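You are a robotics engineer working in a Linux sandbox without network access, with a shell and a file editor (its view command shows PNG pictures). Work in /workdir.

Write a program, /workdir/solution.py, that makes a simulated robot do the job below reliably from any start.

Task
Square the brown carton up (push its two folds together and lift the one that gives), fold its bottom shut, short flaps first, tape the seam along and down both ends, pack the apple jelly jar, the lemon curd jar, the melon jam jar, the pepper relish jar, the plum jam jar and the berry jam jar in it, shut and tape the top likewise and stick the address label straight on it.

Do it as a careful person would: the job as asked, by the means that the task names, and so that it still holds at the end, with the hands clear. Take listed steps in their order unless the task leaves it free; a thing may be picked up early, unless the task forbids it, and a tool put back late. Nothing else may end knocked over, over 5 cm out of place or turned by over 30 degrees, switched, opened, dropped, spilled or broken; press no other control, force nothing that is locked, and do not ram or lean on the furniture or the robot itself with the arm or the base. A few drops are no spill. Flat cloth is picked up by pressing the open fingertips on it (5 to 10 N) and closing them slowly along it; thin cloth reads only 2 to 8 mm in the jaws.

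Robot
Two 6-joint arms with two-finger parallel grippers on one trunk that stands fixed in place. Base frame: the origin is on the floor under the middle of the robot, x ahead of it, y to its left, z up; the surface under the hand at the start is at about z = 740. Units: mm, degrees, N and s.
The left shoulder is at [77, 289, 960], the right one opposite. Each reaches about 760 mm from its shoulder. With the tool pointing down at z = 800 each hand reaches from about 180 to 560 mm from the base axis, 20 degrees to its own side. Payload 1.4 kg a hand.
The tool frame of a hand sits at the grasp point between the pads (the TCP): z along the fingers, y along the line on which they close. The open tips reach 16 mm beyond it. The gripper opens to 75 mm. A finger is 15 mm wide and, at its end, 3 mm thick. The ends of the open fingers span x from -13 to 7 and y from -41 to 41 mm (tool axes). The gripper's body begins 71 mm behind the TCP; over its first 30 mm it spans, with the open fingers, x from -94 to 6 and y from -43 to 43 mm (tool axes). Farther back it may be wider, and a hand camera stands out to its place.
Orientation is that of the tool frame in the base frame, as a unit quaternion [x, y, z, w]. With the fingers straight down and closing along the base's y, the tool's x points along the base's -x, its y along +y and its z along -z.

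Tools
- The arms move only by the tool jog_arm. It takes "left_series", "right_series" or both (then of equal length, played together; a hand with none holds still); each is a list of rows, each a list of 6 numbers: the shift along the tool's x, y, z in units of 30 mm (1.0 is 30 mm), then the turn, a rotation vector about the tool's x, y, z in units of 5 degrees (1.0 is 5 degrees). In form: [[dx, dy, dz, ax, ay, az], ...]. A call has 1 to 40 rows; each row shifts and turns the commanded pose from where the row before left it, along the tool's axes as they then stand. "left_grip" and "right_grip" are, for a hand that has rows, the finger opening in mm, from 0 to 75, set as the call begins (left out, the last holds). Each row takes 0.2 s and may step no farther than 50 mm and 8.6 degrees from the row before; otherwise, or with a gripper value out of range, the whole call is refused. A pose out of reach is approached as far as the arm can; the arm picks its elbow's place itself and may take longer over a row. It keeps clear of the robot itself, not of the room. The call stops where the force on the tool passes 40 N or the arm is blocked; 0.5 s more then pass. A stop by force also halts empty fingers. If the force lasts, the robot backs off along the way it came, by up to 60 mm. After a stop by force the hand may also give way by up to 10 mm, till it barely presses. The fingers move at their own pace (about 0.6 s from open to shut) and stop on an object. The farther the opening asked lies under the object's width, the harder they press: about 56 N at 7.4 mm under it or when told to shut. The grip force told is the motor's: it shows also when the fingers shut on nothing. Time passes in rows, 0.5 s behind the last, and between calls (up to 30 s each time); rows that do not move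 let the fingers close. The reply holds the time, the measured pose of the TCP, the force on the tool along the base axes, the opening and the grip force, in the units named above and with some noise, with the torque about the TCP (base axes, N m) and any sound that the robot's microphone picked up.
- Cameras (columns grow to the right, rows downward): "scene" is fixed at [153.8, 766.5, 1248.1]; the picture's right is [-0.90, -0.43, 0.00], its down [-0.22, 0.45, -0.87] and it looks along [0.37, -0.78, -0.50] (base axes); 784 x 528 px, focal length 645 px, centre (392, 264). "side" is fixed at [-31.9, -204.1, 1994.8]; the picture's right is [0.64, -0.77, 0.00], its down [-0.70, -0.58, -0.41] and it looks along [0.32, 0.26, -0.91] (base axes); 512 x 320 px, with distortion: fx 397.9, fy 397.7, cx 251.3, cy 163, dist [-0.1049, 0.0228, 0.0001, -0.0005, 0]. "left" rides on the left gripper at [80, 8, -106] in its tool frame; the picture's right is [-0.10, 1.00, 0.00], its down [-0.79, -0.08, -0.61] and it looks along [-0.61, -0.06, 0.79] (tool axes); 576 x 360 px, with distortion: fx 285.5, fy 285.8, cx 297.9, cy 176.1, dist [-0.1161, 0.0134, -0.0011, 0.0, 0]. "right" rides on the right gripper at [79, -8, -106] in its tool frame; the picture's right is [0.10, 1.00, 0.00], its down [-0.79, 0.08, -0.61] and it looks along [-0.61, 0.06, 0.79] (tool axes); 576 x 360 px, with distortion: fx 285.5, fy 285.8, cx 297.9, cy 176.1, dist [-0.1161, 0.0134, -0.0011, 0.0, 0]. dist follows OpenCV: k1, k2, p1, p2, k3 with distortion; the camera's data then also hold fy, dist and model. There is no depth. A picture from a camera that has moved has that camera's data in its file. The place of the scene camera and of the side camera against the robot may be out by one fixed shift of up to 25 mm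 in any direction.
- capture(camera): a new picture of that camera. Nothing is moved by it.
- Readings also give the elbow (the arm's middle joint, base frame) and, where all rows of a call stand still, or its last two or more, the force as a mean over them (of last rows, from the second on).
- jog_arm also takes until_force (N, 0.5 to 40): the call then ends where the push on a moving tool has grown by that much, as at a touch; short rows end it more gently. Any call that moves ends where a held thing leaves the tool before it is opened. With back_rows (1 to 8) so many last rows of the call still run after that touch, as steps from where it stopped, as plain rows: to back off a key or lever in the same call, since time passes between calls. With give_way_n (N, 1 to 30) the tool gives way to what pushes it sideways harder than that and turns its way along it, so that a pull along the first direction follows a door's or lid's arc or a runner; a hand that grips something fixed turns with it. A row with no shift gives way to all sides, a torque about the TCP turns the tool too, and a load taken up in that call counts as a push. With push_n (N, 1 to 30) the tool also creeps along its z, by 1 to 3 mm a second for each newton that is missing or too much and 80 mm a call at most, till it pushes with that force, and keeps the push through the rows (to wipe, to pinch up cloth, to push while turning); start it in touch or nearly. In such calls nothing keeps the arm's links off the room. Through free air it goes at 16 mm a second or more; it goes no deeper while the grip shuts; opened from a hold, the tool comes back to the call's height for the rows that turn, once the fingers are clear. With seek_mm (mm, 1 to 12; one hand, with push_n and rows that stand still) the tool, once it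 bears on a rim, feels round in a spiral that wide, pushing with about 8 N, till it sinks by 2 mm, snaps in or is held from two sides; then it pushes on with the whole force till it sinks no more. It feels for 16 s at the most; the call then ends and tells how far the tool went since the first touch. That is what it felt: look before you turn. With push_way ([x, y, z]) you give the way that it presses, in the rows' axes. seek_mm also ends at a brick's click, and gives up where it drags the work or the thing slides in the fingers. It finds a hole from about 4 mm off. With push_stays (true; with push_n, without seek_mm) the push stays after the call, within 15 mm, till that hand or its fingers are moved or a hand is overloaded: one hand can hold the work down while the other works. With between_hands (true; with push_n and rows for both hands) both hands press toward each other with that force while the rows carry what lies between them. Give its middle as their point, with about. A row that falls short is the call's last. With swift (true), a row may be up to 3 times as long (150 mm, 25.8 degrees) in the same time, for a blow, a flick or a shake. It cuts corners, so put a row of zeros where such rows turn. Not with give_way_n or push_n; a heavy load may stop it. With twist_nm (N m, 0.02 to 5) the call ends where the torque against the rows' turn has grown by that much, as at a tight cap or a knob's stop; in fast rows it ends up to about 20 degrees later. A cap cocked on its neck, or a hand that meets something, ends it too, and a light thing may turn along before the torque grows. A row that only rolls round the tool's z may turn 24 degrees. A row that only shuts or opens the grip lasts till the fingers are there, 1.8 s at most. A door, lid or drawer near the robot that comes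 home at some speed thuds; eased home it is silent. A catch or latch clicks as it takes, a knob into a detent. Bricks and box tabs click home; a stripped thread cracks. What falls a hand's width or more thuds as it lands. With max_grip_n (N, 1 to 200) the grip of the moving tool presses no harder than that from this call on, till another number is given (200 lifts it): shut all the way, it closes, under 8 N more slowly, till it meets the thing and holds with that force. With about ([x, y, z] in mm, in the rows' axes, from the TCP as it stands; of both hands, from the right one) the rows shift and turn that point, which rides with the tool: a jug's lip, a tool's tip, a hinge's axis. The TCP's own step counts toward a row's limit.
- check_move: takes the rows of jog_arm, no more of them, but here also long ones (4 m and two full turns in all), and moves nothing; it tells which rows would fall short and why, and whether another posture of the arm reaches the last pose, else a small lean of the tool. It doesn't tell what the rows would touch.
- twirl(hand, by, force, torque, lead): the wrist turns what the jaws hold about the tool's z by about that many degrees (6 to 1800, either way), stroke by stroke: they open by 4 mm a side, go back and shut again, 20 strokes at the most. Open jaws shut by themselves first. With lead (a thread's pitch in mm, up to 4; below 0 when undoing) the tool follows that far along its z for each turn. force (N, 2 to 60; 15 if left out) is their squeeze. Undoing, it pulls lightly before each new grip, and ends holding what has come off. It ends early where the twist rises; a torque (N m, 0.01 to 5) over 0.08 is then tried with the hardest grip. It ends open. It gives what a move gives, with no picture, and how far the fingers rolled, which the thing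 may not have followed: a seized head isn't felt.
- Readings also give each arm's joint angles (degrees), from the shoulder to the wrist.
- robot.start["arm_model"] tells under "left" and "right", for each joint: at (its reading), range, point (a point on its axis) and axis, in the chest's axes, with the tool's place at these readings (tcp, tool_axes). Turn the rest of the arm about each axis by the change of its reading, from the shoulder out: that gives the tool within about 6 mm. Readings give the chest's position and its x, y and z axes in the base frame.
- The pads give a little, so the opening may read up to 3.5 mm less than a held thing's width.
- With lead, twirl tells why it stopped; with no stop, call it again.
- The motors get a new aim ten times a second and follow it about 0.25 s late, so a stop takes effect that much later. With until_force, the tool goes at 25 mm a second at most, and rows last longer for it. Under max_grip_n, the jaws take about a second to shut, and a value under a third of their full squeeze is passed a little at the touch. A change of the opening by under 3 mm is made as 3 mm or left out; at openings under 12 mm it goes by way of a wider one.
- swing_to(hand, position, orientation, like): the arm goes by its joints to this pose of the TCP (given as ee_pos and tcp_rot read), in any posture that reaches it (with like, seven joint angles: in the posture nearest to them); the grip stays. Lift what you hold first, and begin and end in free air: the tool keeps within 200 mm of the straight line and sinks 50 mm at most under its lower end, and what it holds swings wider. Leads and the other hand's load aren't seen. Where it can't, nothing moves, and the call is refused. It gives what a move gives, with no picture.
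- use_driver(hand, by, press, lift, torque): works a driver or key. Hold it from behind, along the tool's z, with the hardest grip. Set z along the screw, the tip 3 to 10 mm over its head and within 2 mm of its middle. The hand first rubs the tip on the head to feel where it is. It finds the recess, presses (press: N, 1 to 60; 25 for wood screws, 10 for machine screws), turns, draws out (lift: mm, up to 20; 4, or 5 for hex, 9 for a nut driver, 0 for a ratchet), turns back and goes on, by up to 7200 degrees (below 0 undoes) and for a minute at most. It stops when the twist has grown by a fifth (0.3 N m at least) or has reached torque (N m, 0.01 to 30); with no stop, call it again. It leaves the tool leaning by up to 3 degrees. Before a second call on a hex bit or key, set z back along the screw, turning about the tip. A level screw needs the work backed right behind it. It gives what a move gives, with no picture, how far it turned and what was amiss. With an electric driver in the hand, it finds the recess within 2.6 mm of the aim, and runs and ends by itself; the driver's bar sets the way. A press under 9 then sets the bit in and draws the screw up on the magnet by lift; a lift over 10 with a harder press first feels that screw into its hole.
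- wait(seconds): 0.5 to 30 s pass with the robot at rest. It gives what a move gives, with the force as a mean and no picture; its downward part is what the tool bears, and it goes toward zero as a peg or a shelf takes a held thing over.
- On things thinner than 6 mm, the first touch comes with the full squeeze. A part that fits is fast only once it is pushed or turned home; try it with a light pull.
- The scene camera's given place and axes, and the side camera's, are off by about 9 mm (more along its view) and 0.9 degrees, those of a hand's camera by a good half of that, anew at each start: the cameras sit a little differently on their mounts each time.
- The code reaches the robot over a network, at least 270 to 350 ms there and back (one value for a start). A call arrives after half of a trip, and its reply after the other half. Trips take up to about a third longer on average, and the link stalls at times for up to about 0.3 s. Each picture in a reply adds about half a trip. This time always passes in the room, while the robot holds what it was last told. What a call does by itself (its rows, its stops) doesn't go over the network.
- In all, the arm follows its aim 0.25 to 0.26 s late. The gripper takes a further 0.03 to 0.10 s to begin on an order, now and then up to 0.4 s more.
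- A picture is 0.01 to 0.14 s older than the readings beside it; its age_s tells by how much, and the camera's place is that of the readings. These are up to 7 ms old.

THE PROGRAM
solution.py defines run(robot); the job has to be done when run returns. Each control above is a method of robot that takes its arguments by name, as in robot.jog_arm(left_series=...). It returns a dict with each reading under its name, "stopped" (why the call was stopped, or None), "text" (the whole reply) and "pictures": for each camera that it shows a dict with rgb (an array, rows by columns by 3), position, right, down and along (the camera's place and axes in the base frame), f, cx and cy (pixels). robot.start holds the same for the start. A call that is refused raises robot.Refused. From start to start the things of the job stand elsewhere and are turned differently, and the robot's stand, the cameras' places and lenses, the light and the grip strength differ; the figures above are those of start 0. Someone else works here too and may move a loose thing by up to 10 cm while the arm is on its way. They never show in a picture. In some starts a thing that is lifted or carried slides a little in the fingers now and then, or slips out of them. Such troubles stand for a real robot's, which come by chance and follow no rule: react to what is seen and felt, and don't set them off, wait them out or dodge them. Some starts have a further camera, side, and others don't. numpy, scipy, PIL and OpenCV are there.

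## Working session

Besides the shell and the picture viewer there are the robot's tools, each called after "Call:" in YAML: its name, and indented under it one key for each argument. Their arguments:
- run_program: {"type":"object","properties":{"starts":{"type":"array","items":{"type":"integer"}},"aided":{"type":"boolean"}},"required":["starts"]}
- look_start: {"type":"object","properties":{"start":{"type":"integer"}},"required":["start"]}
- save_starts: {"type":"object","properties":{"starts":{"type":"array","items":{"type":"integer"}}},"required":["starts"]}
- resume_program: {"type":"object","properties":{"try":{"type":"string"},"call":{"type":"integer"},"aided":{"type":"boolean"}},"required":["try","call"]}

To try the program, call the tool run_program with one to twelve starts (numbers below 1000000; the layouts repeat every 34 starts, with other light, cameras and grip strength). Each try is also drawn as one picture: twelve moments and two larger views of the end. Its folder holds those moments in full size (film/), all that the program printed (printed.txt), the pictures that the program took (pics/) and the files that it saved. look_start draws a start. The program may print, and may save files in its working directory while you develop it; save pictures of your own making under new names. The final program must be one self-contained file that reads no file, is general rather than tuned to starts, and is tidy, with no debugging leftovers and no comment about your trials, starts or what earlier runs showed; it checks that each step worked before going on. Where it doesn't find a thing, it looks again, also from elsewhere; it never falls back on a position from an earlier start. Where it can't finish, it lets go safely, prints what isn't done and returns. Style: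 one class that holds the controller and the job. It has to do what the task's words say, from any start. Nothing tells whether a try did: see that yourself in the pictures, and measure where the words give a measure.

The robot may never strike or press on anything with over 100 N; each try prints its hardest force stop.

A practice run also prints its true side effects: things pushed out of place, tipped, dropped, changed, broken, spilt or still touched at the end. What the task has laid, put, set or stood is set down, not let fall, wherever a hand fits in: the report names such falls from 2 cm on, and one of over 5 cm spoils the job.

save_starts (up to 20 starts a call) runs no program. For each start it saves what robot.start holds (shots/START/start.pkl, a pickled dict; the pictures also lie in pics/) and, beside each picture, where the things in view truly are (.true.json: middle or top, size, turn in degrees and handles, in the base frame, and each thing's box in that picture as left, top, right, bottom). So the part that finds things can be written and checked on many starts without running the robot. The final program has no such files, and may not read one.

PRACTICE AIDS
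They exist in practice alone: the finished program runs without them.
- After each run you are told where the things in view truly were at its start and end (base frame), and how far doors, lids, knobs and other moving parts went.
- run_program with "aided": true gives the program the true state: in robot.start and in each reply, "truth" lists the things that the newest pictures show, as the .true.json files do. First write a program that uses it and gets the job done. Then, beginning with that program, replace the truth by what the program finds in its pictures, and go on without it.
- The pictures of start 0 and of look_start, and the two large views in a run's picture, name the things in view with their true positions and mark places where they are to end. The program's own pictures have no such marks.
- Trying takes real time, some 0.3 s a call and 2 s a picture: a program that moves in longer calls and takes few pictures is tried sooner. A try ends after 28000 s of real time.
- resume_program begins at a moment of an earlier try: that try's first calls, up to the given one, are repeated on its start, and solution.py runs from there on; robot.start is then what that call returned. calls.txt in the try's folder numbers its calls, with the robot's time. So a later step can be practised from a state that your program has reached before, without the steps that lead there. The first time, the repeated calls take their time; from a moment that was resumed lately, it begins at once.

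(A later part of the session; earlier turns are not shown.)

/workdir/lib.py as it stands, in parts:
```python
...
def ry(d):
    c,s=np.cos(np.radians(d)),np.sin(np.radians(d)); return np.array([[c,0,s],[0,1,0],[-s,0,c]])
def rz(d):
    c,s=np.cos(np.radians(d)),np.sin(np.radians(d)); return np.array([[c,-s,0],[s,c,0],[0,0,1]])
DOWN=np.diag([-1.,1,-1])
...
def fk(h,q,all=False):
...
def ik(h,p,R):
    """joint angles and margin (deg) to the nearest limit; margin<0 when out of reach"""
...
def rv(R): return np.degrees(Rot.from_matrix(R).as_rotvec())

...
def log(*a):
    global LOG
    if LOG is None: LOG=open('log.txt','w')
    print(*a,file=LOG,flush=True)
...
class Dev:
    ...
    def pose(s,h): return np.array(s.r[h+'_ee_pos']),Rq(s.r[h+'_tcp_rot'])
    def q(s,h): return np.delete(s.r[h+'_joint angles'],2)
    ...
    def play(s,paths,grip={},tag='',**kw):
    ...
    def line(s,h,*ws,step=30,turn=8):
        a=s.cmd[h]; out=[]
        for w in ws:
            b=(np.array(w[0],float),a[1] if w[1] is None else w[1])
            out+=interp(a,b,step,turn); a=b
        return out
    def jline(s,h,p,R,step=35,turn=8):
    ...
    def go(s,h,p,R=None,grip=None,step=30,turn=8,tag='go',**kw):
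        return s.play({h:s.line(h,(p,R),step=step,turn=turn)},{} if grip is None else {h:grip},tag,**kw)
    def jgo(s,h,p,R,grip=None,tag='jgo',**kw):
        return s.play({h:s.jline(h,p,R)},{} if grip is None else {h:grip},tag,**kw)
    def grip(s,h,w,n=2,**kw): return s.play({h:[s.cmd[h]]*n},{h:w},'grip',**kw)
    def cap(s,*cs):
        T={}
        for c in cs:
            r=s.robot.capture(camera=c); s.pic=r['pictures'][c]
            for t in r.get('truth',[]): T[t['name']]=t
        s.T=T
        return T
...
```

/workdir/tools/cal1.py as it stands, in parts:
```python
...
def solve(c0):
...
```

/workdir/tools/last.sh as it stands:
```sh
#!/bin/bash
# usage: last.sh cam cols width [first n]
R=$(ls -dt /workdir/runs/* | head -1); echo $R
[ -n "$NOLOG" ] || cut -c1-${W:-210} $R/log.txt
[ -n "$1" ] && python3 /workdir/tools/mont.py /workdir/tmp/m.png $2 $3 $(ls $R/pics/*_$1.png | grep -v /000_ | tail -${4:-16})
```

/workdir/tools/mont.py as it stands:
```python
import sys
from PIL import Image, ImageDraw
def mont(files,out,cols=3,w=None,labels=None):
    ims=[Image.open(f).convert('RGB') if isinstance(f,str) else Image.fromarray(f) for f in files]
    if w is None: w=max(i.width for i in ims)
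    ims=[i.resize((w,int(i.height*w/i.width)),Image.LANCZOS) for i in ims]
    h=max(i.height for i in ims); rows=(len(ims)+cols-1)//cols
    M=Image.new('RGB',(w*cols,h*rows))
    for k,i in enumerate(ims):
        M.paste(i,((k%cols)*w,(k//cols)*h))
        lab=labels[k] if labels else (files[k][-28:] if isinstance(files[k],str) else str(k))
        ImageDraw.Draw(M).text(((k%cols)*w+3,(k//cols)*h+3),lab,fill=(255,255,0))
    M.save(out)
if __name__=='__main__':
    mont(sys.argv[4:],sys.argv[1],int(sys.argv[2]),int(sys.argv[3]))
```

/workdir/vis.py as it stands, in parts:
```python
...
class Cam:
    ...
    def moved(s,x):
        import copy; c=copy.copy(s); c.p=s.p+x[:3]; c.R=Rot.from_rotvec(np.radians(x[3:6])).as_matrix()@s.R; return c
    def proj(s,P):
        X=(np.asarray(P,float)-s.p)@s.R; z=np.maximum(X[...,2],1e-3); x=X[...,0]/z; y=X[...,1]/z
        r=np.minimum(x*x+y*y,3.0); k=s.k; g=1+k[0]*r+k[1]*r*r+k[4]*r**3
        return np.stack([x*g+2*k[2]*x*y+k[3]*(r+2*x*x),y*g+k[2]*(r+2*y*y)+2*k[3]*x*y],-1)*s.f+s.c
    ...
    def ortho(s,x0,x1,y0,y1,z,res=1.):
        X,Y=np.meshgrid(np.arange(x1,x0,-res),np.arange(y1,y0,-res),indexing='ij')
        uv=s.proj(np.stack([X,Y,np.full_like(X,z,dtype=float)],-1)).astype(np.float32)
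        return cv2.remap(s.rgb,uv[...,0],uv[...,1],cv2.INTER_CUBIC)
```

View /workdir/tmp/m.png

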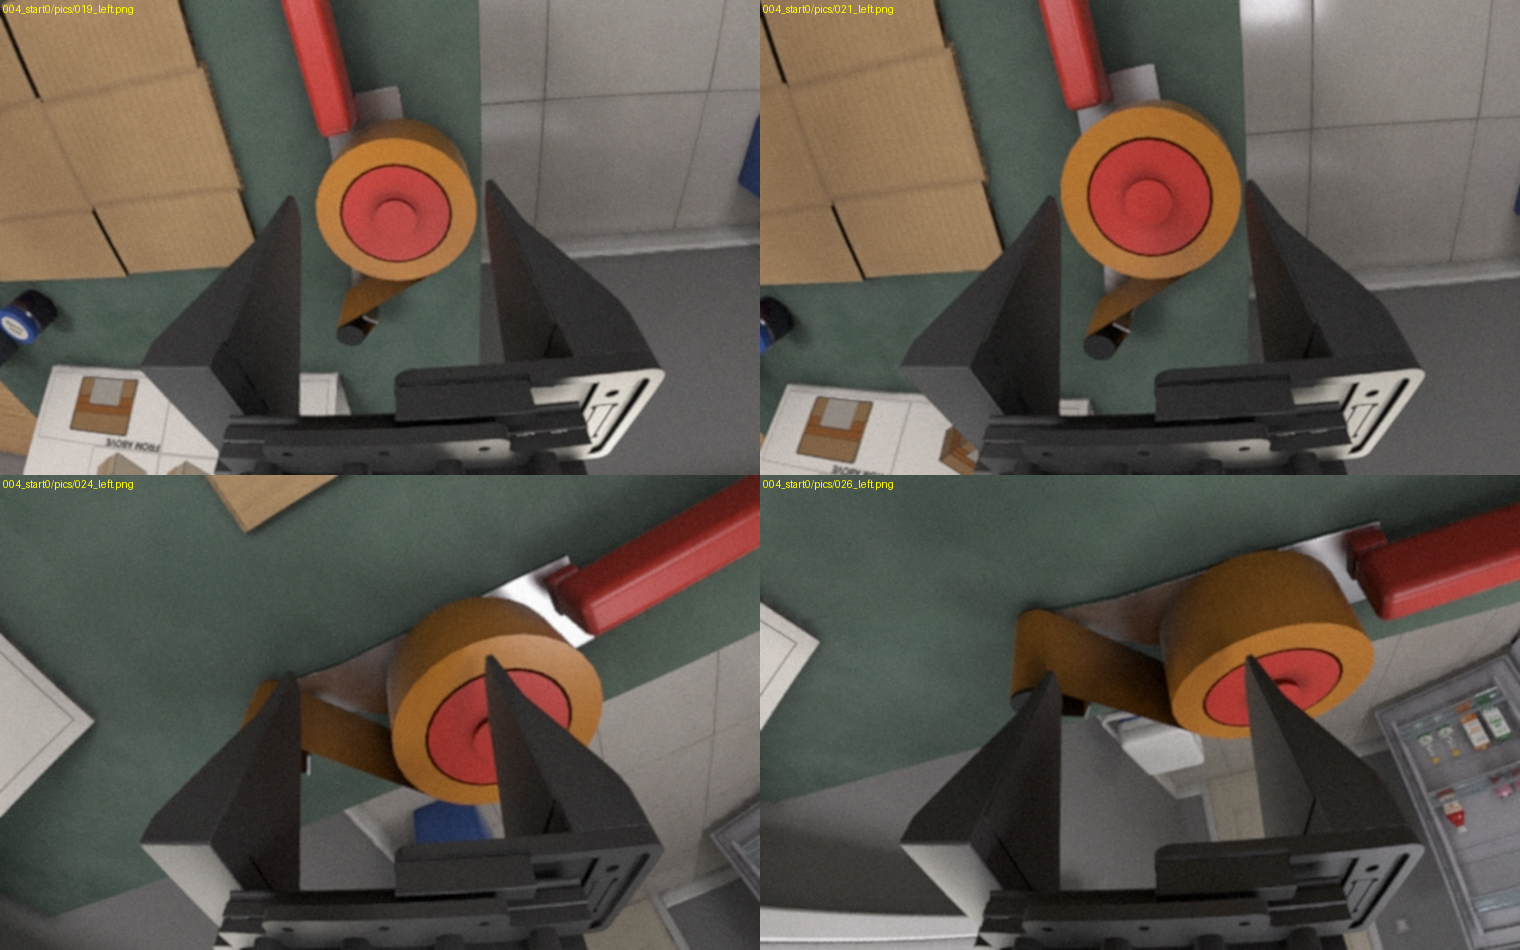

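View /workdir/tmp/m2.png

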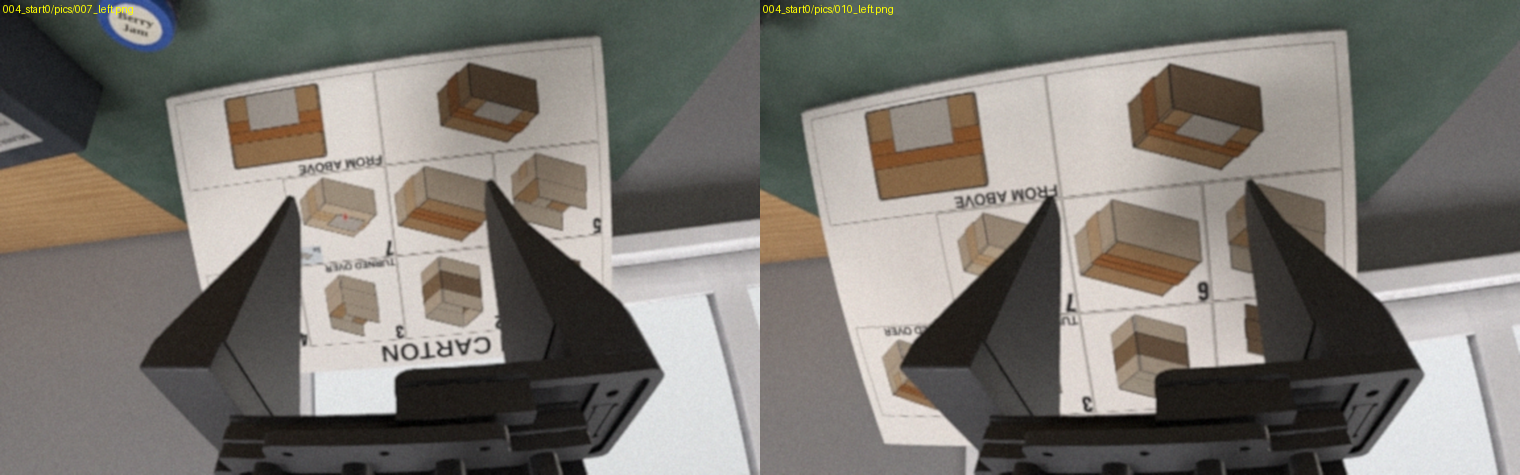

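```bash
cd /workdir; cat > tools/g1.py <<'E'
import sys; sys.path.insert(0,'/workdir'); sys.path.insert(0,'/workdir/tools')
from cal1 import *
from PIL import Image
def load(f):
    j=json.load(open(f+'.json')); j['rgb']=np.array(Image.open(f+'.png').convert('RGB')); return j
ims=[]
for n in ('019','021'):
    j=load(f'runs/004_start0/pics/{n}_left'); print({k:v for k,v in j.items() if k!='rgb'})
    c0=Cam(j); x,r,nn,pr,ed=solve(c0); print(x,r,nn,len(pr)); c=c0.moved(x)
    for z in (794,742):
        U,V=np.meshgrid(np.arange(-180,180,.5),np.arange(90,-90,-.5)); P=np.stack([U,V,0*U],-1)@rz(5).T+[404,452,z]
        uv=c.proj(P).astype(np.float32); im=cv2.remap(c.rgb,uv[...,0],uv[...,1],cv2.INTER_CUBIC)
        for u in range(-160,180,20): cv2.line(im,((u+180)*2,0),((u+180)*2,360),(255,255,255) if u else (0,255,255),1) if u%40==0 else 0
        for v in range(-80,90,40): cv2.line(im,(0,(90-v)*2),(720,(90-v)*2),(255,255,255) if v else (0,255,255),1)
        ims.append(im)
mont(ims,'tmp/m.png',2,720)
E
python3 tools/g1.py
```

```text
{'position': [314.9, 489.2, 1010.0], 'right': [0.0961, 0.9946, -0.039], 'down': [0.8422, -0.0604, 0.5358], 'along': [0.5306, -0.0843, -0.8435], 'f': 285.5, 'cx': 297.9, 'cy': 176.1, 'fy': 285.8, 'dist': [-0.1161, 0.0134, -0.0011, 0.0, 0], 'model': 'radial', 'age_s': 0.074}
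[-5.99 -0.41  8.89 -0.48  0.4  -0.58] 0.1082290034518593 44 1
{'position': [361.7, 490.6, 998.9], 'right': [0.1013, 0.993, -0.0605], 'down': [0.9015, -0.0659, 0.4277], 'along': [0.4207, -0.0979, -0.9018], 'f': 285.5, 'cx': 297.9, 'cy': 176.1, 'fy': 285.8, 'dist': [-0.1161, 0.0134, -0.0011, 0.0, 0], 'model': 'radial', 'age_s': 0.077}
[-1.07  1.26  5.79 -0.95  0.38 -0.57] 0.1172470734434087 41 0
```

View /workdir/tmp/m.png

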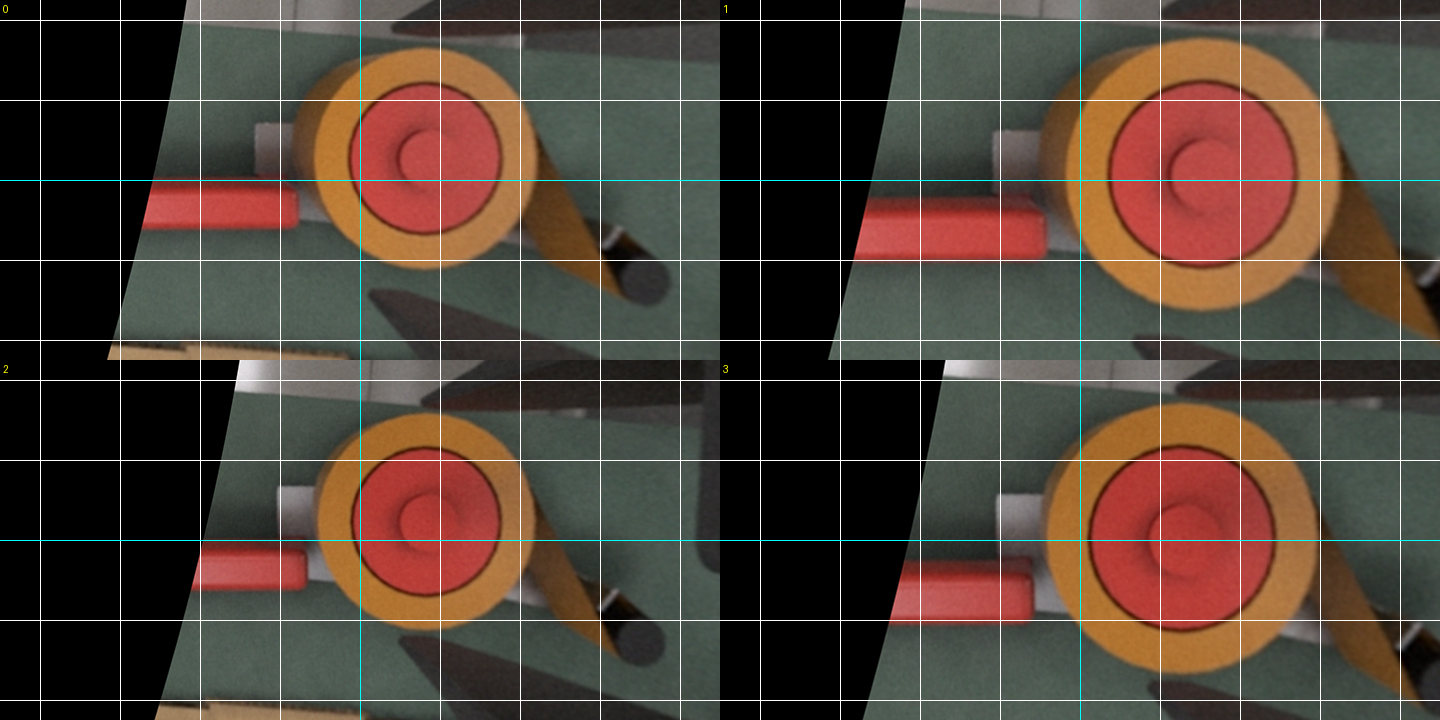

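```bash
cd /workdir
cat > tools/s1.py <<'E'
import sys; sys.path.insert(0,'/workdir')
from lib import *
# grasp feasibility at the table
for g in (0,20,30,40,45,50):
    R=rz(5)@ry(-g)@DOWN
    print(g,[ (u,ik('left',np.array([404,452,769])+rz(5)@[u,-17,0],R)[1].round()) for u in (-120,-94,-60)])
def gunR(az,lam):
    m=rz(az)@[1,0,0]; n=np.array([0,0,1.]); l=np.radians(lam)
    gx=-(n*np.cos(l)+m*np.sin(l)); gy=-m*np.cos(l)+n*np.sin(l)
    return np.column_stack([gx,gy,np.cross(gx,gy)])
res=[]
for g in (0,10,20,30,40,50):
  for u in (-94,-65):
    G=ry(-g)@DOWN; best=[]
    for az in range(-180,180,15):
      for bx in range(300,561,40):
        for by in range(-50,351,50):
            m=rz(az)@[1,0,0]; c=np.array([bx,by,0.]); mm=99
            for s,z,lam in ((-117,795,-5),(-117,850,0),(-100,860,10),(100,860,45),(117,850,50),(117,795,50),(117,795,25)):
                R=gunR(az,lam); p=c+m*s+[0,0,z]+R@[u-141.5,33.5,0]
                mm=min(mm,ik('left',p,R@G)[1])
                if mm<0: break
            best.append((round(mm),az,bx,by))
    best.sort(reverse=True); 
    o={}
    for b in best:
        if b[0]>5: o.setdefault(b[1],b)
    print(g,u,list(o.values()))
E
python3 tools/s1.py
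```

```text
0 [(-120, np.float64(48.0)), (-94, np.float64(48.0)), (-60, np.float64(44.0))]
20 [(-120, np.float64(28.0)), (-94, np.float64(34.0)), (-60, np.float64(42.0))]
30 [(-120, np.float64(19.0)), (-94, np.float64(25.0)), (-60, np.float64(32.0))]
40 [(-120, np.float64(11.0)), (-94, np.float64(16.0)), (-60, np.float64(23.0))]
45 [(-120, np.float64(7.0)), (-94, np.float64(12.0)), (-60, np.float64(18.0))]
50 [(-120, np.float64(4.0)), (-94, np.float64(8.0)), (-60, np.float64(15.0))]
0 -94 []
0 -65 []
10 -94 []
10 -65 []
20 -94 []
20 -65 []
30 -94 []
30 -65 []
40 -94 []
40 -65 []
50 -94 []
50 -65 []
```

```bash
cd /workdir; cat > tools/s1.py <<'E'
import sys; sys.path.insert(0,'/workdir')
from lib import *
def gunR(az,lam):
    m=rz(az)@[1,0,0]; n=np.array([0,0,1.]); l=np.radians(lam)
    gx=-(n*np.cos(l)+m*np.sin(l)); gy=-m*np.cos(l)+n*np.sin(l)
    return np.column_stack([gx,gy,np.cross(gx,gy)])
W=((-117,795,0),(-117,850,0),(100,860,40),(117,795,45),(117,795,25))
for h in ('left',):
 for flip in (0,1):
  for g in (0,20,35,50):
    u=-70
    G=ry(-g)@DOWN@rz(180*flip); best=[]
    for az in range(-180,180,15):
      for bx in range(300,601,50):
        for by in range(-100,351,50):
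            m=rz(az)@[1,0,0]; c=np.array([bx,by,0.]); mm=99
            for s,z,lam in W:
                R=gunR(az,lam); p=c+m*s+[0,0,z]+R@[u-141.5,33.5,0]
                mm=min(mm,ik(h,p,R@G)[1])
                if mm<-20: break
            best.append((round(mm),az,bx,by))
    best.sort(reverse=True); 
    o={}
    for b in best: o.setdefault(b[1],b)
    print(h,flip,g,list(o.values())[:7])
    _,az,bx,by=best[0]; m=rz(az)@[1,0,0]; c=np.array([bx,by,0.])
    if g==35:
      for s,z,lam in W:
        R=gunR(az,lam); p=c+m*s+[0,0,z]+R@[u-141.5,33.5,0]; print('    ',p,ik(h,p,R@G))
E
python3 tools/s1.py
```

```text
left 0 0 [(-21, 15, 450, 300), (-21, 0, 300, 350), (-21, -15, 400, 100), (-22, -30, 350, 100), (-23, 30, 350, 300), (-23, -45, 300, 100), (-24, 45, 300, 350)]
left 0 20 [(-1, 120, 350, 100), (-1, 105, 300, 50), (-2, 135, 400, 200), (-5, 150, 400, 300), (-7, 165, 400, 350), (-8, 90, 300, -50), (-17, 45, 300, 300)]
left 0 35 [(-7, 120, 350, 100), (-10, 150, 450, 300), (-10, 105, 350, 50), (-11, 165, 400, 350), (-12, 135, 500, 250), (-14, 90, 350, -50), (-19, 75, 300, 250)]
     [ 425.2  -30.3 1006.5] (array([ 61.3,  48.9,  53.4,  79.5, 145. , -87.8]), np.float64(8.528405771738107))
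     [ 425.2  -30.3 1061.5] (array([ 61.3,  52.9,  33.5,  95.4, 145. , -87.8]), np.float64(-7.4288298214937925))
     [ 244.9  282.1 1043.6] (array([ 68.4, -60.4, 149.6,  61.7, 149.8, -77.1]), np.float64(25.358134586164823))
     [228.6 310.3 968.2] (array([ 77.2, -75.9, 166.9,  69.2, 154.5, -61. ]), np.float64(8.059468285261374))
     [ 262.   252.4 1000.8] (array([ 65. , -41.7, 152.8,  50.8, 146.9, -81.6]), np.float64(22.22358941438864))
left 0 50 [(-12, 105, 300, 350), (-13, 90, 300, 300), (-14, 135, 300, 300), (-16, 75, 300, 200), (-17, 120, 300, 350), (-18, 150, 300, 350), (-20, 165, 400, 350)]
left 1 0 [(37, 75, 600, 150), (37, 45, 450, -100), (36, 60, 550, 0), (35, 90, 600, 300), (33, 30, 350, -100), (29, 15, 300, -100), (28, 105, 600, 350)]
left 1 20 [(38, 75, 450, 100), (38, 60, 400, 0), (37, 105, 500, 300), (37, 90, 500, 200), (36, 45, 300, -50), (32, 120, 500, 350), (32, 30, 300, -100)]
left 1 35 [(31, 90, 500, 250), (31, 75, 400, 100), (31, 45, 300, -50), (30, 120, 400, 300), (30, 105, 500, 350), (30, 60, 300, 0), (25, 135, 400, 350)]
     [ 500.    99.5 1006.5] (array([ 31.4,  12.7,  98.5,  18.1, 115.2,  19.3]), np.float64(37.38441038566911))
     [ 500.    99.5 1061.5] (array([ 31.4,  12.4,  86.3,  30.6, 115.2,  19.3]), np.float64(31.283256193407738))
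     [ 500.   460.3 1043.6] (array([-36.6,  19. ,  87.7,  28.4,  38.3,   7.4]), np.float64(31.965425764868392))
     [500.  492.9 968.2] (array([-41. ,  28.6,  92.4,  18. ,  32.5,   6.5]), np.float64(30.501148535593053))
     [ 500.   426.  1000.8] (array([-28.9,  11.5, 103.7,  15.6,  52.6,   1.9]), np.float64(39.99428175356615))
left 1 50 [(26, 90, 400, 200), (26, 60, 300, 50), (24, 120, 400, 350), (24, 105, 400, 300), (24, 75, 350, 100), (19, 45, 300, -50), (16, 135, 350, 350)]
```

```bash
cd /workdir; cat > tools/s2.py <<'E'
import sys; sys.path.insert(0,'/workdir')
from lib import *
for c in ([404,452,769],[554,352,769]):
 print(c)
 for u in (-120,-70):
  for g in (-20,0,15,30,45):
    o=[]
    for psi in (20,5,-10,-25,-40,-55,-70,-90):
        roll=np.array(c)+rz(5)@[33,8,0]
        p=roll+rz(psi)@[u-33,-25,0]
        o.append(int(ik('left',p,rz(psi)@ry(-g)@DOWN@rz(180))[1]))
    print(u,g,o)
E
python3 tools/s2.py; python3 tools/mont.py tmp/m.png 6 330 $(for i in $(seq 0 33); do ls shots/$i/pics/000_side.png; done)
```

```text
[404, 452, 769]
-120 -20 [-61, -40, -19, 1, 19, 36, 35, 28]
-120 0 [-61, -33, -7, 13, 30, 38, 29, 14]
-120 15 [-61, -28, 0, 20, 37, 34, 22, -17]
-120 30 [-61, -23, 6, 28, 43, 30, 10, -59]
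-120 45 [-61, -21, 12, 36, 39, 19, -16, -99]
-70 -20 [-61, -43, -25, -6, 11, 28, 38, 34]
-70 0 [-61, -38, -16, 4, 21, 37, 33, 24]
-70 15 [-61, -35, -10, 10, 28, 37, 28, 12]
-70 30 [-61, -33, -6, 16, 35, 34, 21, -20]
-70 45 [-61, -33, -4, 22, 43, 30, 4, -58]
[554, 352, 769]
-120 -20 [-42, -60, -43, -24, -5, 12, 18, 1]
-120 0 [-37, -60, -39, -16, 3, 21, 16, -35]
-120 15 [-35, -60, -37, -12, 8, 26, 13, -64]
-120 30 [-34, -60, -36, -10, 12, 29, 5, -95]
-120 45 [-36, -60, -38, -11, 14, 27, -17, -127]
-70 -20 [-44, -60, -45, -28, -11, 6, 17, 10]
-70 0 [-40, -60, -42, -22, -2, 14, 18, -14]
-70 15 [-38, -60, -40, -18, 1, 19, 16, -39]
-70 30 [-38, -60, -40, -17, 4, 24, 13, -66]
-70 45 [-40, -60, -42, -19, 4, 28, 5, -96]
```

View /workdir/tmp/m.png

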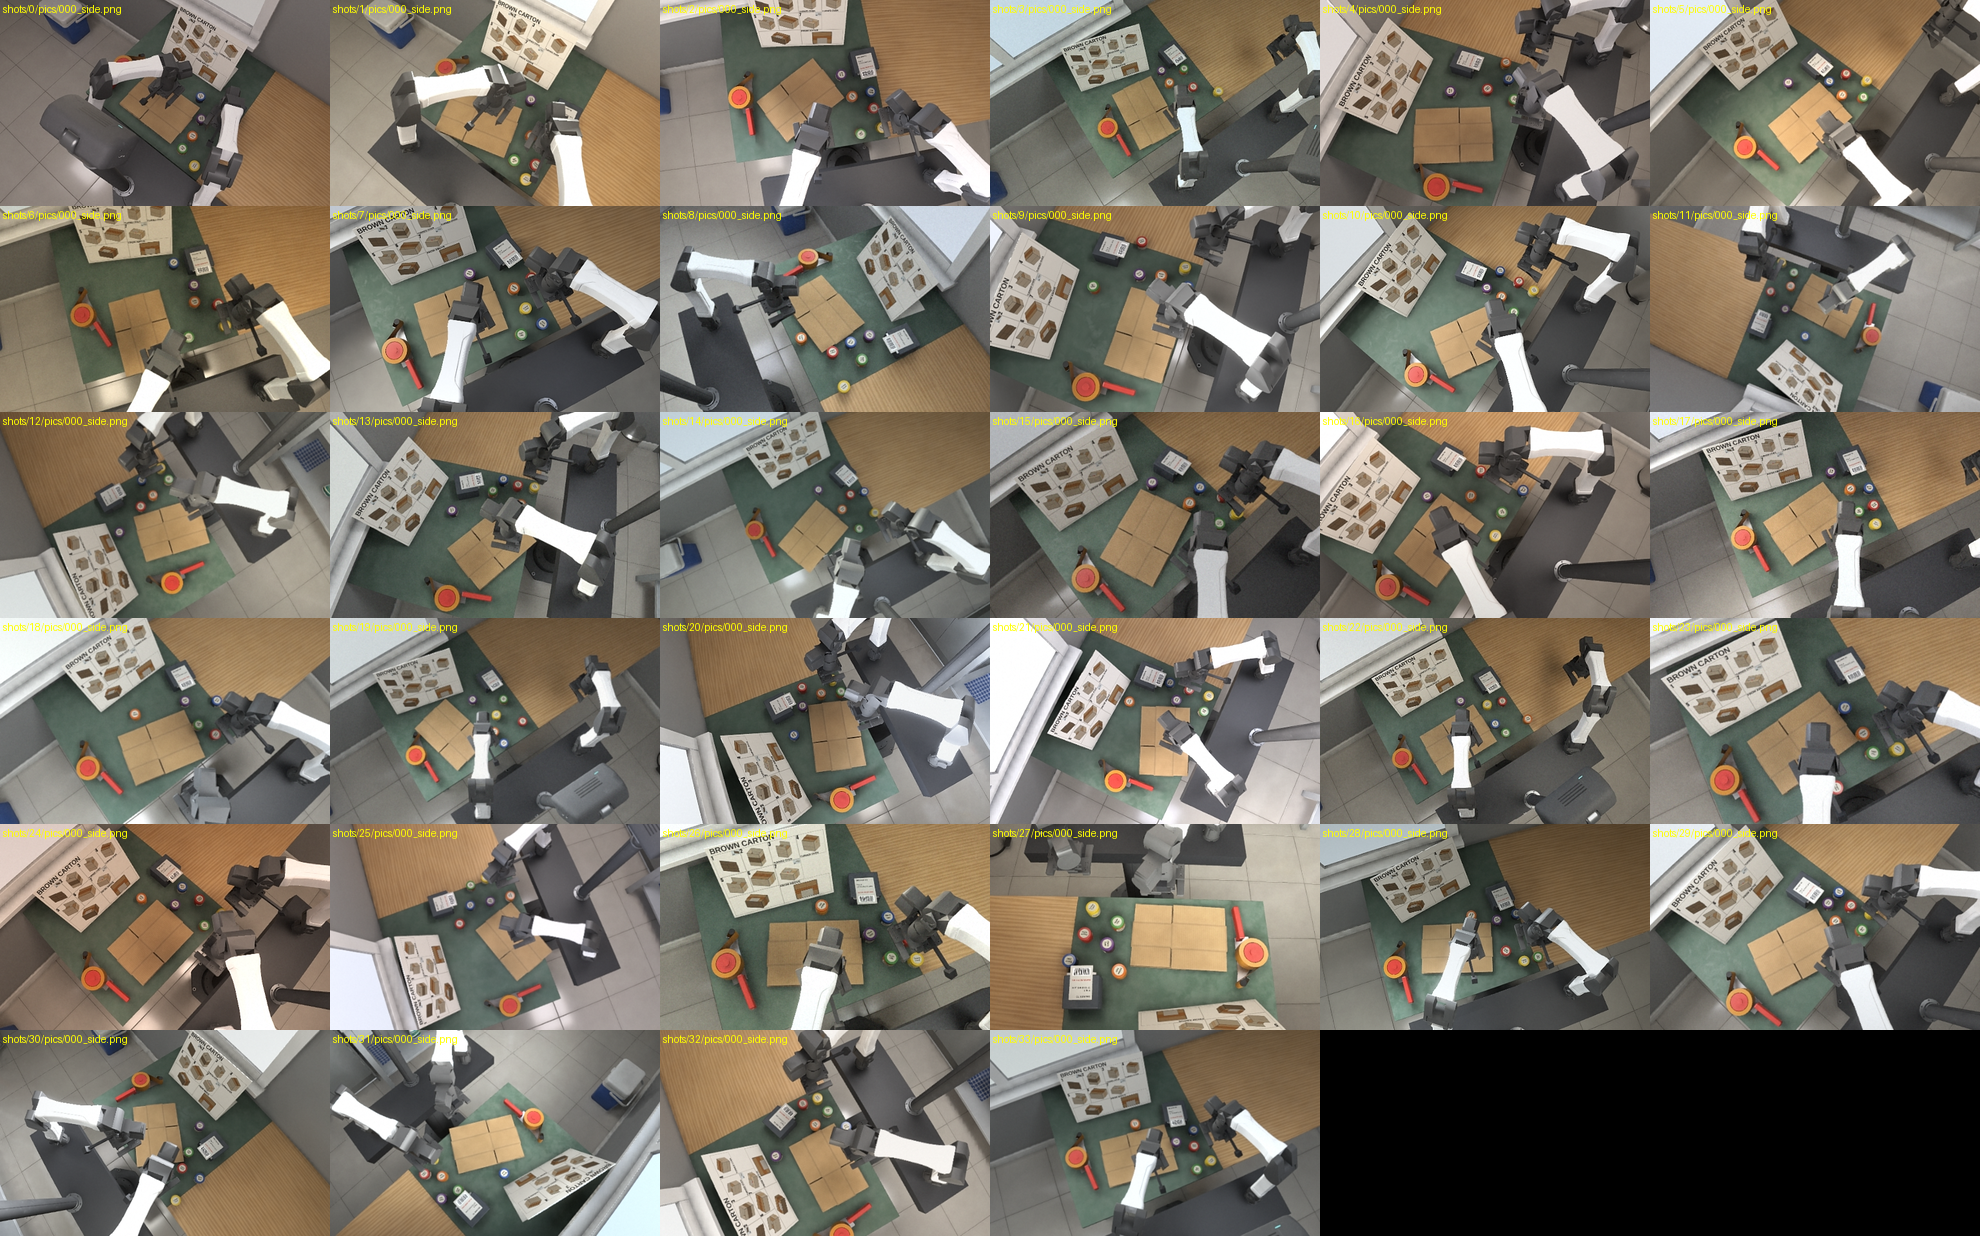

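```bash
cd /workdir; cat > tools/o1.py <<'E'
import sys; sys.path.insert(0,'/workdir'); sys.path.insert(0,'/workdir/tools')
from lib import *; from vis import *; from mont import mont
ims=[]
for s in range(34):
    st=pickle.load(open(f'shots/{s}/start.pkl','rb')); c=Cam(st['pictures']['side'])
    im=c.ortho(150,900,-350,650,755,3.).copy()
    for y in range(-200,601,200): cv2.line(im,(int((650-y)/3),0),(int((650-y)/3),250),(255,255,0) if y==0 else (200,200,200),1)
    for x in range(200,801,200): cv2.line(im,(0,int((900-x)/3)),(340,int((900-x)/3)),(255,255,0) if x==400 else (200,200,200),1)
    ims.append(im)
mont(ims,'tmp/m.png',6,333)
E
python3 tools/o1.py
```

```text
(no output)
```

View /workdir/tmp/m.png

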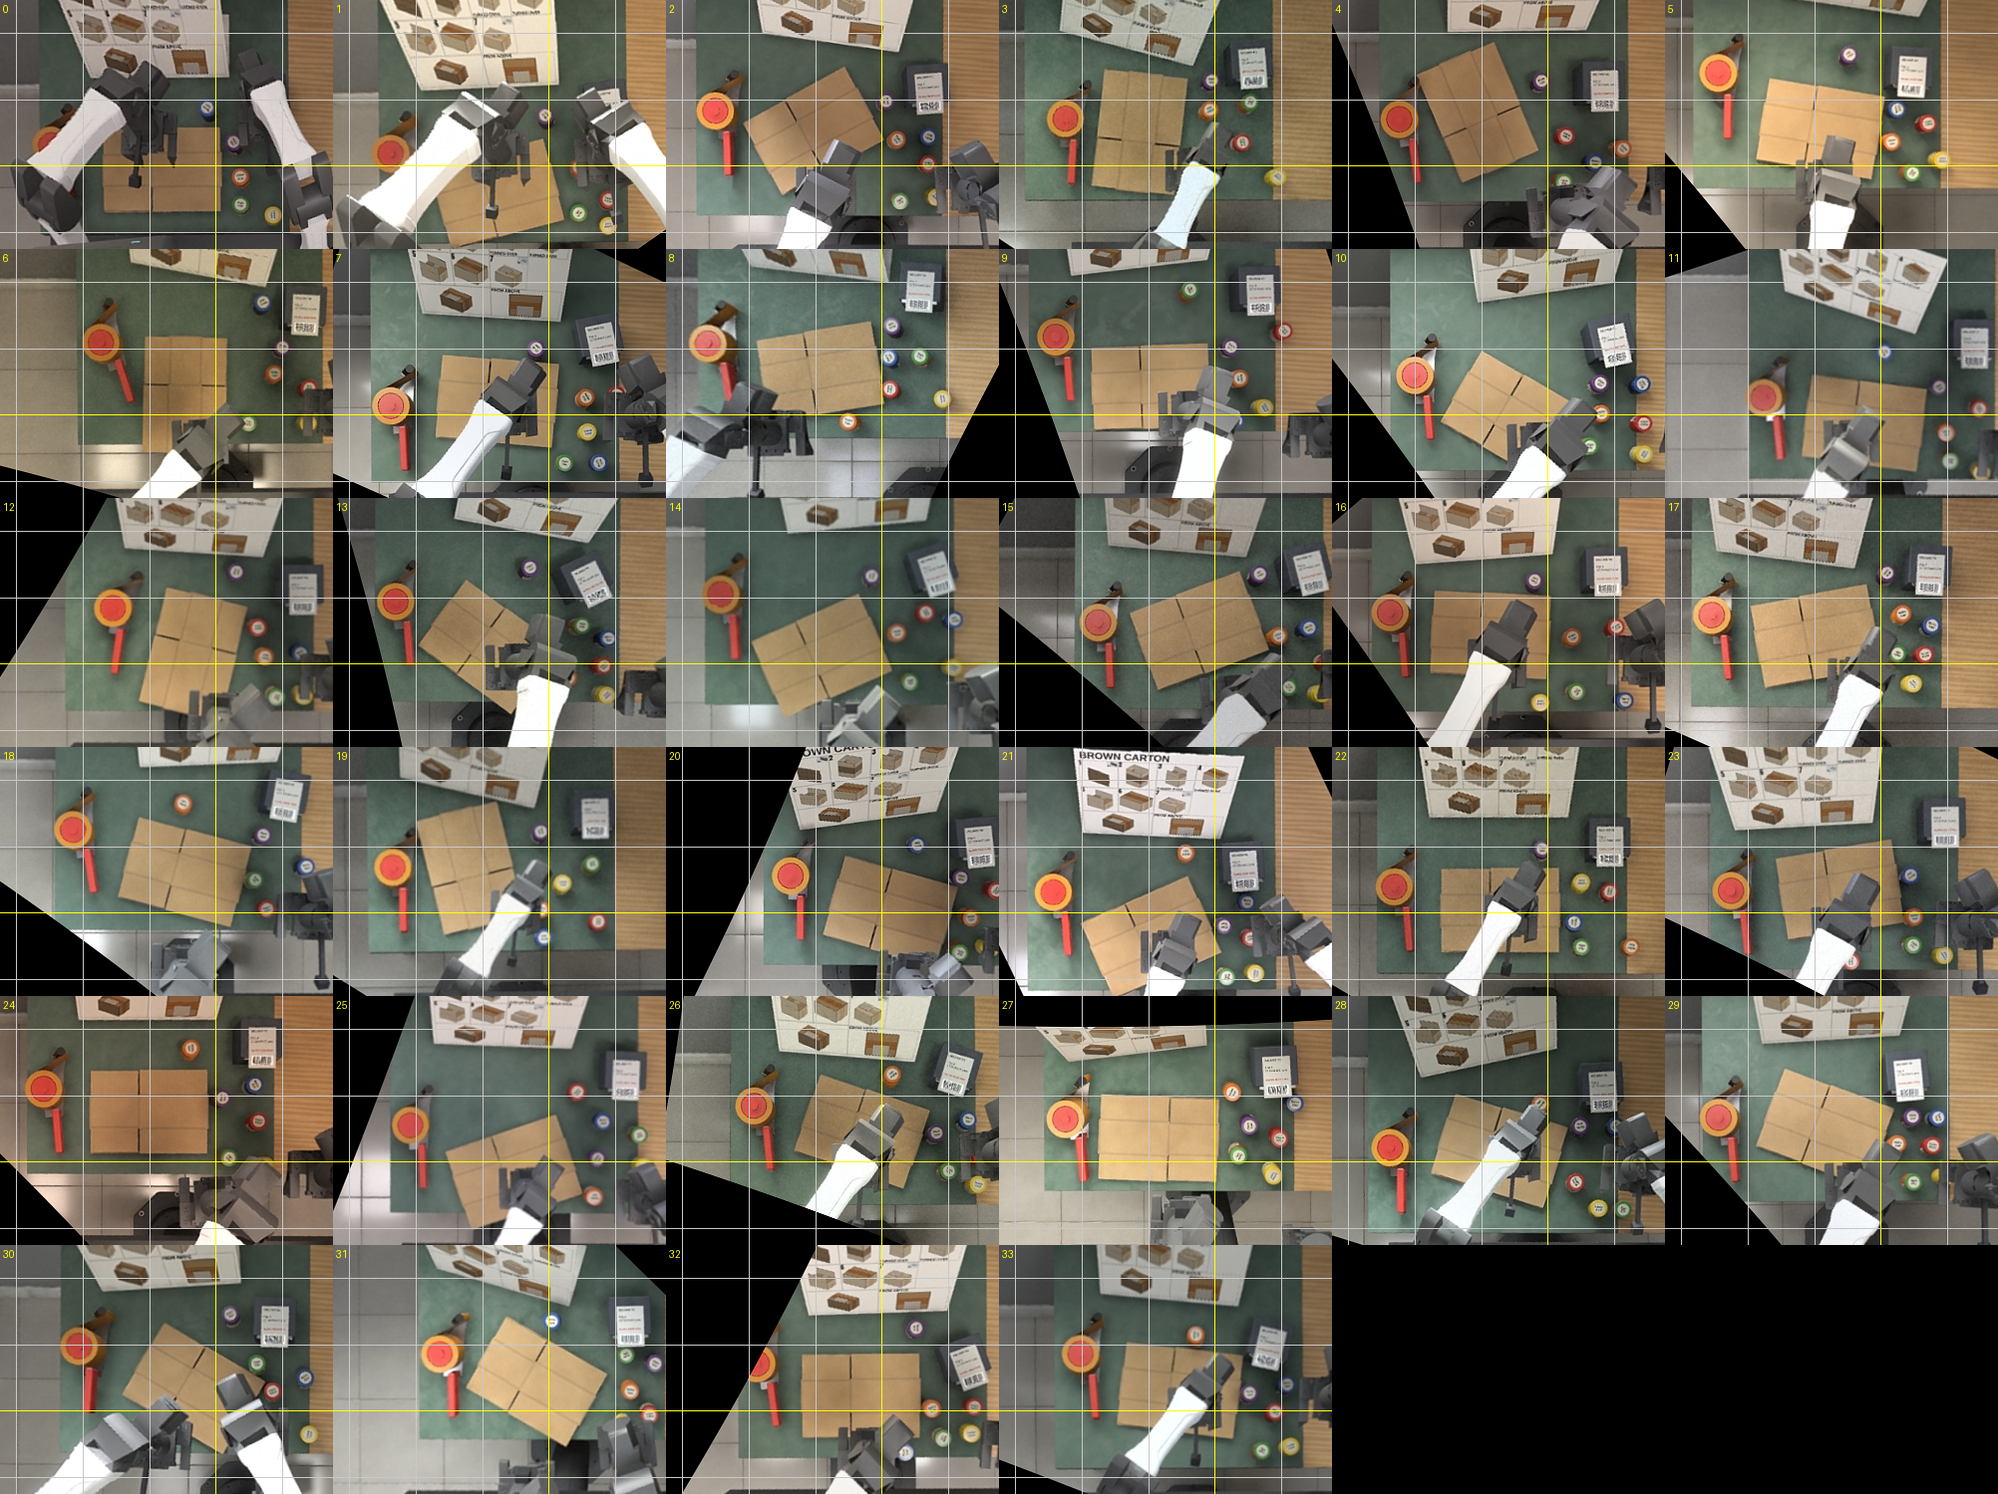

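```bash
cd /workdir; cat >> lib.py <<'E'
def _reach(s,h,p,R,grip=None,n=2,tag='reach',step=30,joint=False):
    """go there, then correct the rest error in joint space"""
    p=np.array(p,float); qt=ik(h,p,R)[0]
    P=s.jline(h,p,R) if joint else s.line(h,(p,R),step=step)
    s.play({h:P+[P[-1]]},{} if grip is None else {h:grip},tag)
    for k in range(n):
        e=qt-s.q(h); qc=ik(h,*s.cmd[h])[0]+np.clip(e,-6,6)
        s.play({h:[fk(h,qc)]*2},tag=tag)
    log('   err',s.pose(h)[0]-p,rv(s.pose(h)[1]@R.T))
Dev.reach=_reach
def _gun(s,tag=''):
    for k,t in s.T.items():
        if 'tape' in k: log('  G',tag,{a:b for a,b in t.items() if a!='box'})
Dev.gun=_gun
def gunR(az,lam):
    m=rz(az)@[1,0,0]; n=np.array([0,0,1.]); l=np.radians(lam)
    gx=-(n*np.cos(l)+m*np.sin(l)); gy=-m*np.cos(l)+n*np.sin(l)
    return np.column_stack([gx,gy,np.cross(gx,gy)])
E
cat > solution.py <<'E'
import sys; sys.path.insert(0,'/workdir')
from lib import *
def run(robot):
    d=Dev(robot); L='left'
    c=np.array([404,452,769.]); G=rz(5)
    p=c+G@[-70,-17,-4]; R=G@DOWN
    d.jgo(L,p+[0,0,110],R,75); d.cap('left'); d.gun()
    d.reach(L,p,R,step=20); d.cap('left'); d.grip(L,0,4); d.cap('left'); d.gun()
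    d.reach(L,p+[0,0,40],R,step=15); d.cap('left','scene'); d.gun('lifted')
    roll=c+G@[33,8,0]; G=rz(-35); c=roll-G@[33,8,0]; p=c+G@[-70,-17,-4]; R=G@DOWN
    d.reach(L,p+[0,0,40],R,step=15); d.reach(L,p,R,step=10,n=1); d.grip(L,75,3); d.go(L,p+[0,0,110],R); d.cap('left','scene'); d.gun('turned')
    R=G@ry(-15)@DOWN@rz(180); p=c+G@[-70,-17,-8]
    d.jgo(L,p+[0,0,110],R); d.cap('left','scene'); d.gun('above')
    d.reach(L,p,R,step=20); d.cap('left'); d.grip(L,0,4); d.cap('left','scene'); d.gun()
    d.reach(L,p+[0,0,150],R,step=15); d.cap('left','scene'); d.gun('lifted')
    T=ry(-15)@DOWN@rz(180); G=gunR(70,20); nose=np.array([420,150,850.])
    d.reach(L,nose+G@[-70-141.5,33.5,-8],G@T,joint=True); d.cap('left','scene','side'); d.gun('hang')
E
```

```text
(no output)
```

Call:
run_program:
  starts: [0]
  aided: true

```text
start 0: the program ran to its end; ended at 62 s after 43 calls; force stops 0; side effects: parcel gun is still touched; picture: runs/011_start0/film.png
truly, at the start (base frame, mm): brown carton middle [380.0, 230.0, 742.0], turned -90.0 degrees; apple jelly jar middle [265.0, -85.0, 761.0], turned -99.0 degrees; brown carton inside top [335.0, 230.0, 818.0], turned -90.0 degrees; lemon curd jar middle [234.0, -181.0, 761.0], turned -174.0 degrees; melon jam jar middle [347.0, -85.0, 761.0], turned -81.0 degrees; pepper relish jar middle [356.0, -225.0, 761.0], turned -9.0 degrees; plum jam jar middle [450.0, -66.0, 761.0], turned -143.0 degrees; berry jam jar middle [552.0, 11.0, 761.0], turned 52.0 degrees; address label middle [550.0, -160.0, 815.0], turned -90.0 degrees; brown carton back bottom flap middle [291.0, 80.0, 751.0], turned to 0.0 degrees (shut 90.0, open 0.0); brown carton back wall middle [380.0, 80.0, 751.0],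 turned to 178.0 degrees (shut 90.0, open 0.0); brown carton right bottom flap middle [295.0, 50.0, 744.0], turned to -0.0 degrees (shut 90.0, open 0.0); brown carton right wall middle [380.0, 50.0, 744.0], turned to 2.0 degrees (shut 90.0, open 0.0); brown carton front bottom flap middle [291.0, 230.0, 742.0], turned to 0.0 degrees (shut 90.0, open 0.0); brown carton back top flap middle [469.0, 80.0, 751.0], turned to 0.0 degrees (shut 90.0, open 0.0); brown carton left bottom flap middle [295.0, 260.0, 748.0], turned to 0.0 degrees (shut 90.0, open 0.0)
truly, at the end (base frame, mm): brown carton middle [381.0, 229.0, 742.0], turned -90.0 degrees; apple jelly jar middle [265.0, -85.0, 761.0], turned -99.0 degrees; brown carton inside top [336.0, 229.0, 818.0], turned -90.0 degrees; lemon curd jar middle [234.0, -181.0, 761.0], turned -174.0 degrees; melon jam jar middle [347.0, -85.0, 761.0], turned -81.0 degrees; pepper relish jar middle [356.0, -225.0, 761.0], turned -9.0 degrees; plum jam jar middle [450.0, -66.0, 761.0], turned -143.0 degrees; berry jam jar middle [552.0, 11.0, 761.0], turned 52.0 degrees; address label middle [550.0, -160.0, 815.0], turned -90.0 degrees; red tape gun middle [416.0, 156.0, 983.0], turned -117.0 degrees; label feeder middle [576.0, -160.0, 777.0], turned -90.0 degrees; brown carton right wall middle [379.0, 49.0, 744.0], turned to 2.0 degrees (shut 90.0, open 0.0); brown carton left top flap middle [466.0, 259.0, 748.0], turned to 0.4 degrees (shut 90.0, open 0.0); brown carton front top flap middle [469.0, 228.0, 742.0], turned to 0.0 degrees (shut 90.0, open 0.0); brown carton right bottom flap middle [294.0, 50.0, 744.0], turned to -0.0 degrees (shut 90.0, open 0.0); brown carton left wall middle [381.0, 259.0, 748.0], turned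 to 2.0 degrees (shut 90.0, open 0.0)
truly, parts that move: brown carton back bottom flap turns from 90 (shut) to 0 (open) degrees: 0 at the start, 0 to 0 on the way, 0 at the end; brown carton back wall turns from 90 (shut) to 0 (open) degrees: 178 at the start, 178 to 178 on the way, 178 at the end; brown carton right bottom flap turns from 90 (shut) to 0 (open) degrees: -0 at the start, -0 to -0 on the way, -0 at the end; brown carton right wall turns from 90 (shut) to 0 (open) degrees: 2 at the start, 2 to 2 on the way, 2 at the end; brown carton front bottom flap turns from 90 (shut) to 0 (open) degrees: 0 at the start, 0 to 0 on the way, 0 at the end; brown carton back top flap turns from 90 (shut) to 0 (open) degrees: 0 at the start, 0 to 0 on the way, 0 at the end; brown carton left bottom flap turns from 90 (shut) to 0 (open) degrees: 0 at the start, 0 to 0 on the way, 0 at the end; brown carton left wall turns from 90 (shut) to 0 (open) degrees: 2 at the start, 2 to 2 on the way, 2 at the end
```

```bash
cd /workdir; W=190 tools/last.sh | grep -v "^reach" ; R=$(ls -dt runs/* | head -1); python3 tools/mont.py tmp/m.png 4 490 $(ls $R/pics/*_{left,scene}.png | grep -v /000_ | sort | tail -12)
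```

```text
/workdir/runs/011_start0
jgo t=3.0 l tip=[339.2 426.  864.6] Fm=[ 0.1  1.1 -4.4] F=[ 1.4 -0.2  0.9] op=74.9
  G  {'name': 'red tape gun', 'centre': [404.0, 452.0, 769.0], 'size': [307.0, 125.0, 58.0], 'yaw': 5.0, 'tilt': 0, 'foot_top_z': [740.0, 798.0], 'handles': [[312.0, 427.0, 769.0]]}
   err [0.1 0.3 0. ] [ 0.4 -0.3 -0.4]
grip t=11.0 l tip=[338.2 430.4 748.1] Fm=[-0.4  0.1 -5.5] F=[-1.3  0.1  2.6] op=21.8
  G  {'name': 'red tape gun', 'centre': [404.0, 447.0, 769.0], 'size': [307.0, 125.0, 58.0], 'yaw': 3.0, 'tilt': 0, 'foot_top_z': [740.0, 798.0], 'handles': [[312.0, 424.0, 769.0]]}
   err [2.1 0.6 2.2] [ 0.  -0.2 -0.1]
  G lifted {'name': 'red tape gun', 'centre': [406.0, 446.0, 810.0], 'size': [307.0, 125.0, 58.0], 'yaw': 3.0, 'tilt': 1, 'foot_top_z': [780.0, 840.0], 'handles': [[313.0, 424.0, 811.0]]}
   err [0.6 0.9 0.6] [ 0.3  0.1 -0.5]
   err [5.1 0.6 4.1] [-0.3 -1.1 -0.4]
grip t=27.2 l tip=[346.1 502.9 749.9] Fm=[-0.5  1.1 -4.1] F=[ 0.  -0.4  2.2] op=74.9
go t=28.9 l tip=[344.8 500.9 850. ] Fm=[-0.7 -1.   4.1] F=[ 0.  -0.5 -1.4] op=74.9
  G turned {'name': 'red tape gun', 'centre': [412.0, 468.0, 769.0], 'size': [307.0, 125.0, 58.0], 'yaw': -38.0, 'tilt': 0, 'foot_top_z': [740.0, 798.0], 'handles': [[327.0, 512.0, 769.0]]}
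jgo t=35.6 l tip=[336.2 497.8 850.4] Fm=[0.6 1.5 2.8] F=[ 3.3  2.8 -1.1] op=74.9
  G above {'name': 'red tape gun', 'centre': [412.0, 468.0, 769.0], 'size': [307.0, 125.0, 58.0], 'yaw': -38.0, 'tilt': 0, 'foot_top_z': [740.0, 798.0], 'handles': [[327.0, 512.0, 769.0]]}
   err [ 0.4 -0.1 -0.9] [ 0.1 -0.5  0. ]
grip t=44.2 l tip=[339.6 501.4 744.1] Fm=[ 0.  -0.3  0.1] F=[-1.4 -1.9  2. ] op=21.8
  G  {'name': 'red tape gun', 'centre': [410.0, 466.0, 769.0], 'size': [307.0, 125.0, 58.0], 'yaw': -36.0, 'tilt': 0, 'foot_top_z': [740.0, 798.0], 'handles': [[324.0, 506.0, 769.0]]}
   err [-1.  -1.3 -0.4] [-0.2  0.6 -0.3]
  G lifted {'name': 'red tape gun', 'centre': [406.0, 464.0, 916.0], 'size': [307.0, 125.0, 58.0], 'yaw': -36.0, 'tilt': 2, 'foot_top_z': [882.0, 949.0], 'handles': [[320.0, 506.0, 918.0]]}
   err [-1.6 -0.4 -5.6] [ 0.7  0.6 -0.4]
  G hang {'name': 'red tape gun', 'centre': [416.0, 156.0, 983.0], 'size': [307.0, 125.0, 58.0], 'yaw': -117.0, 'tilt': 88, 'foot_top_z': [817.0, 1149.0], 'handles': [[436.0, 199.0, 1066.0]]
```

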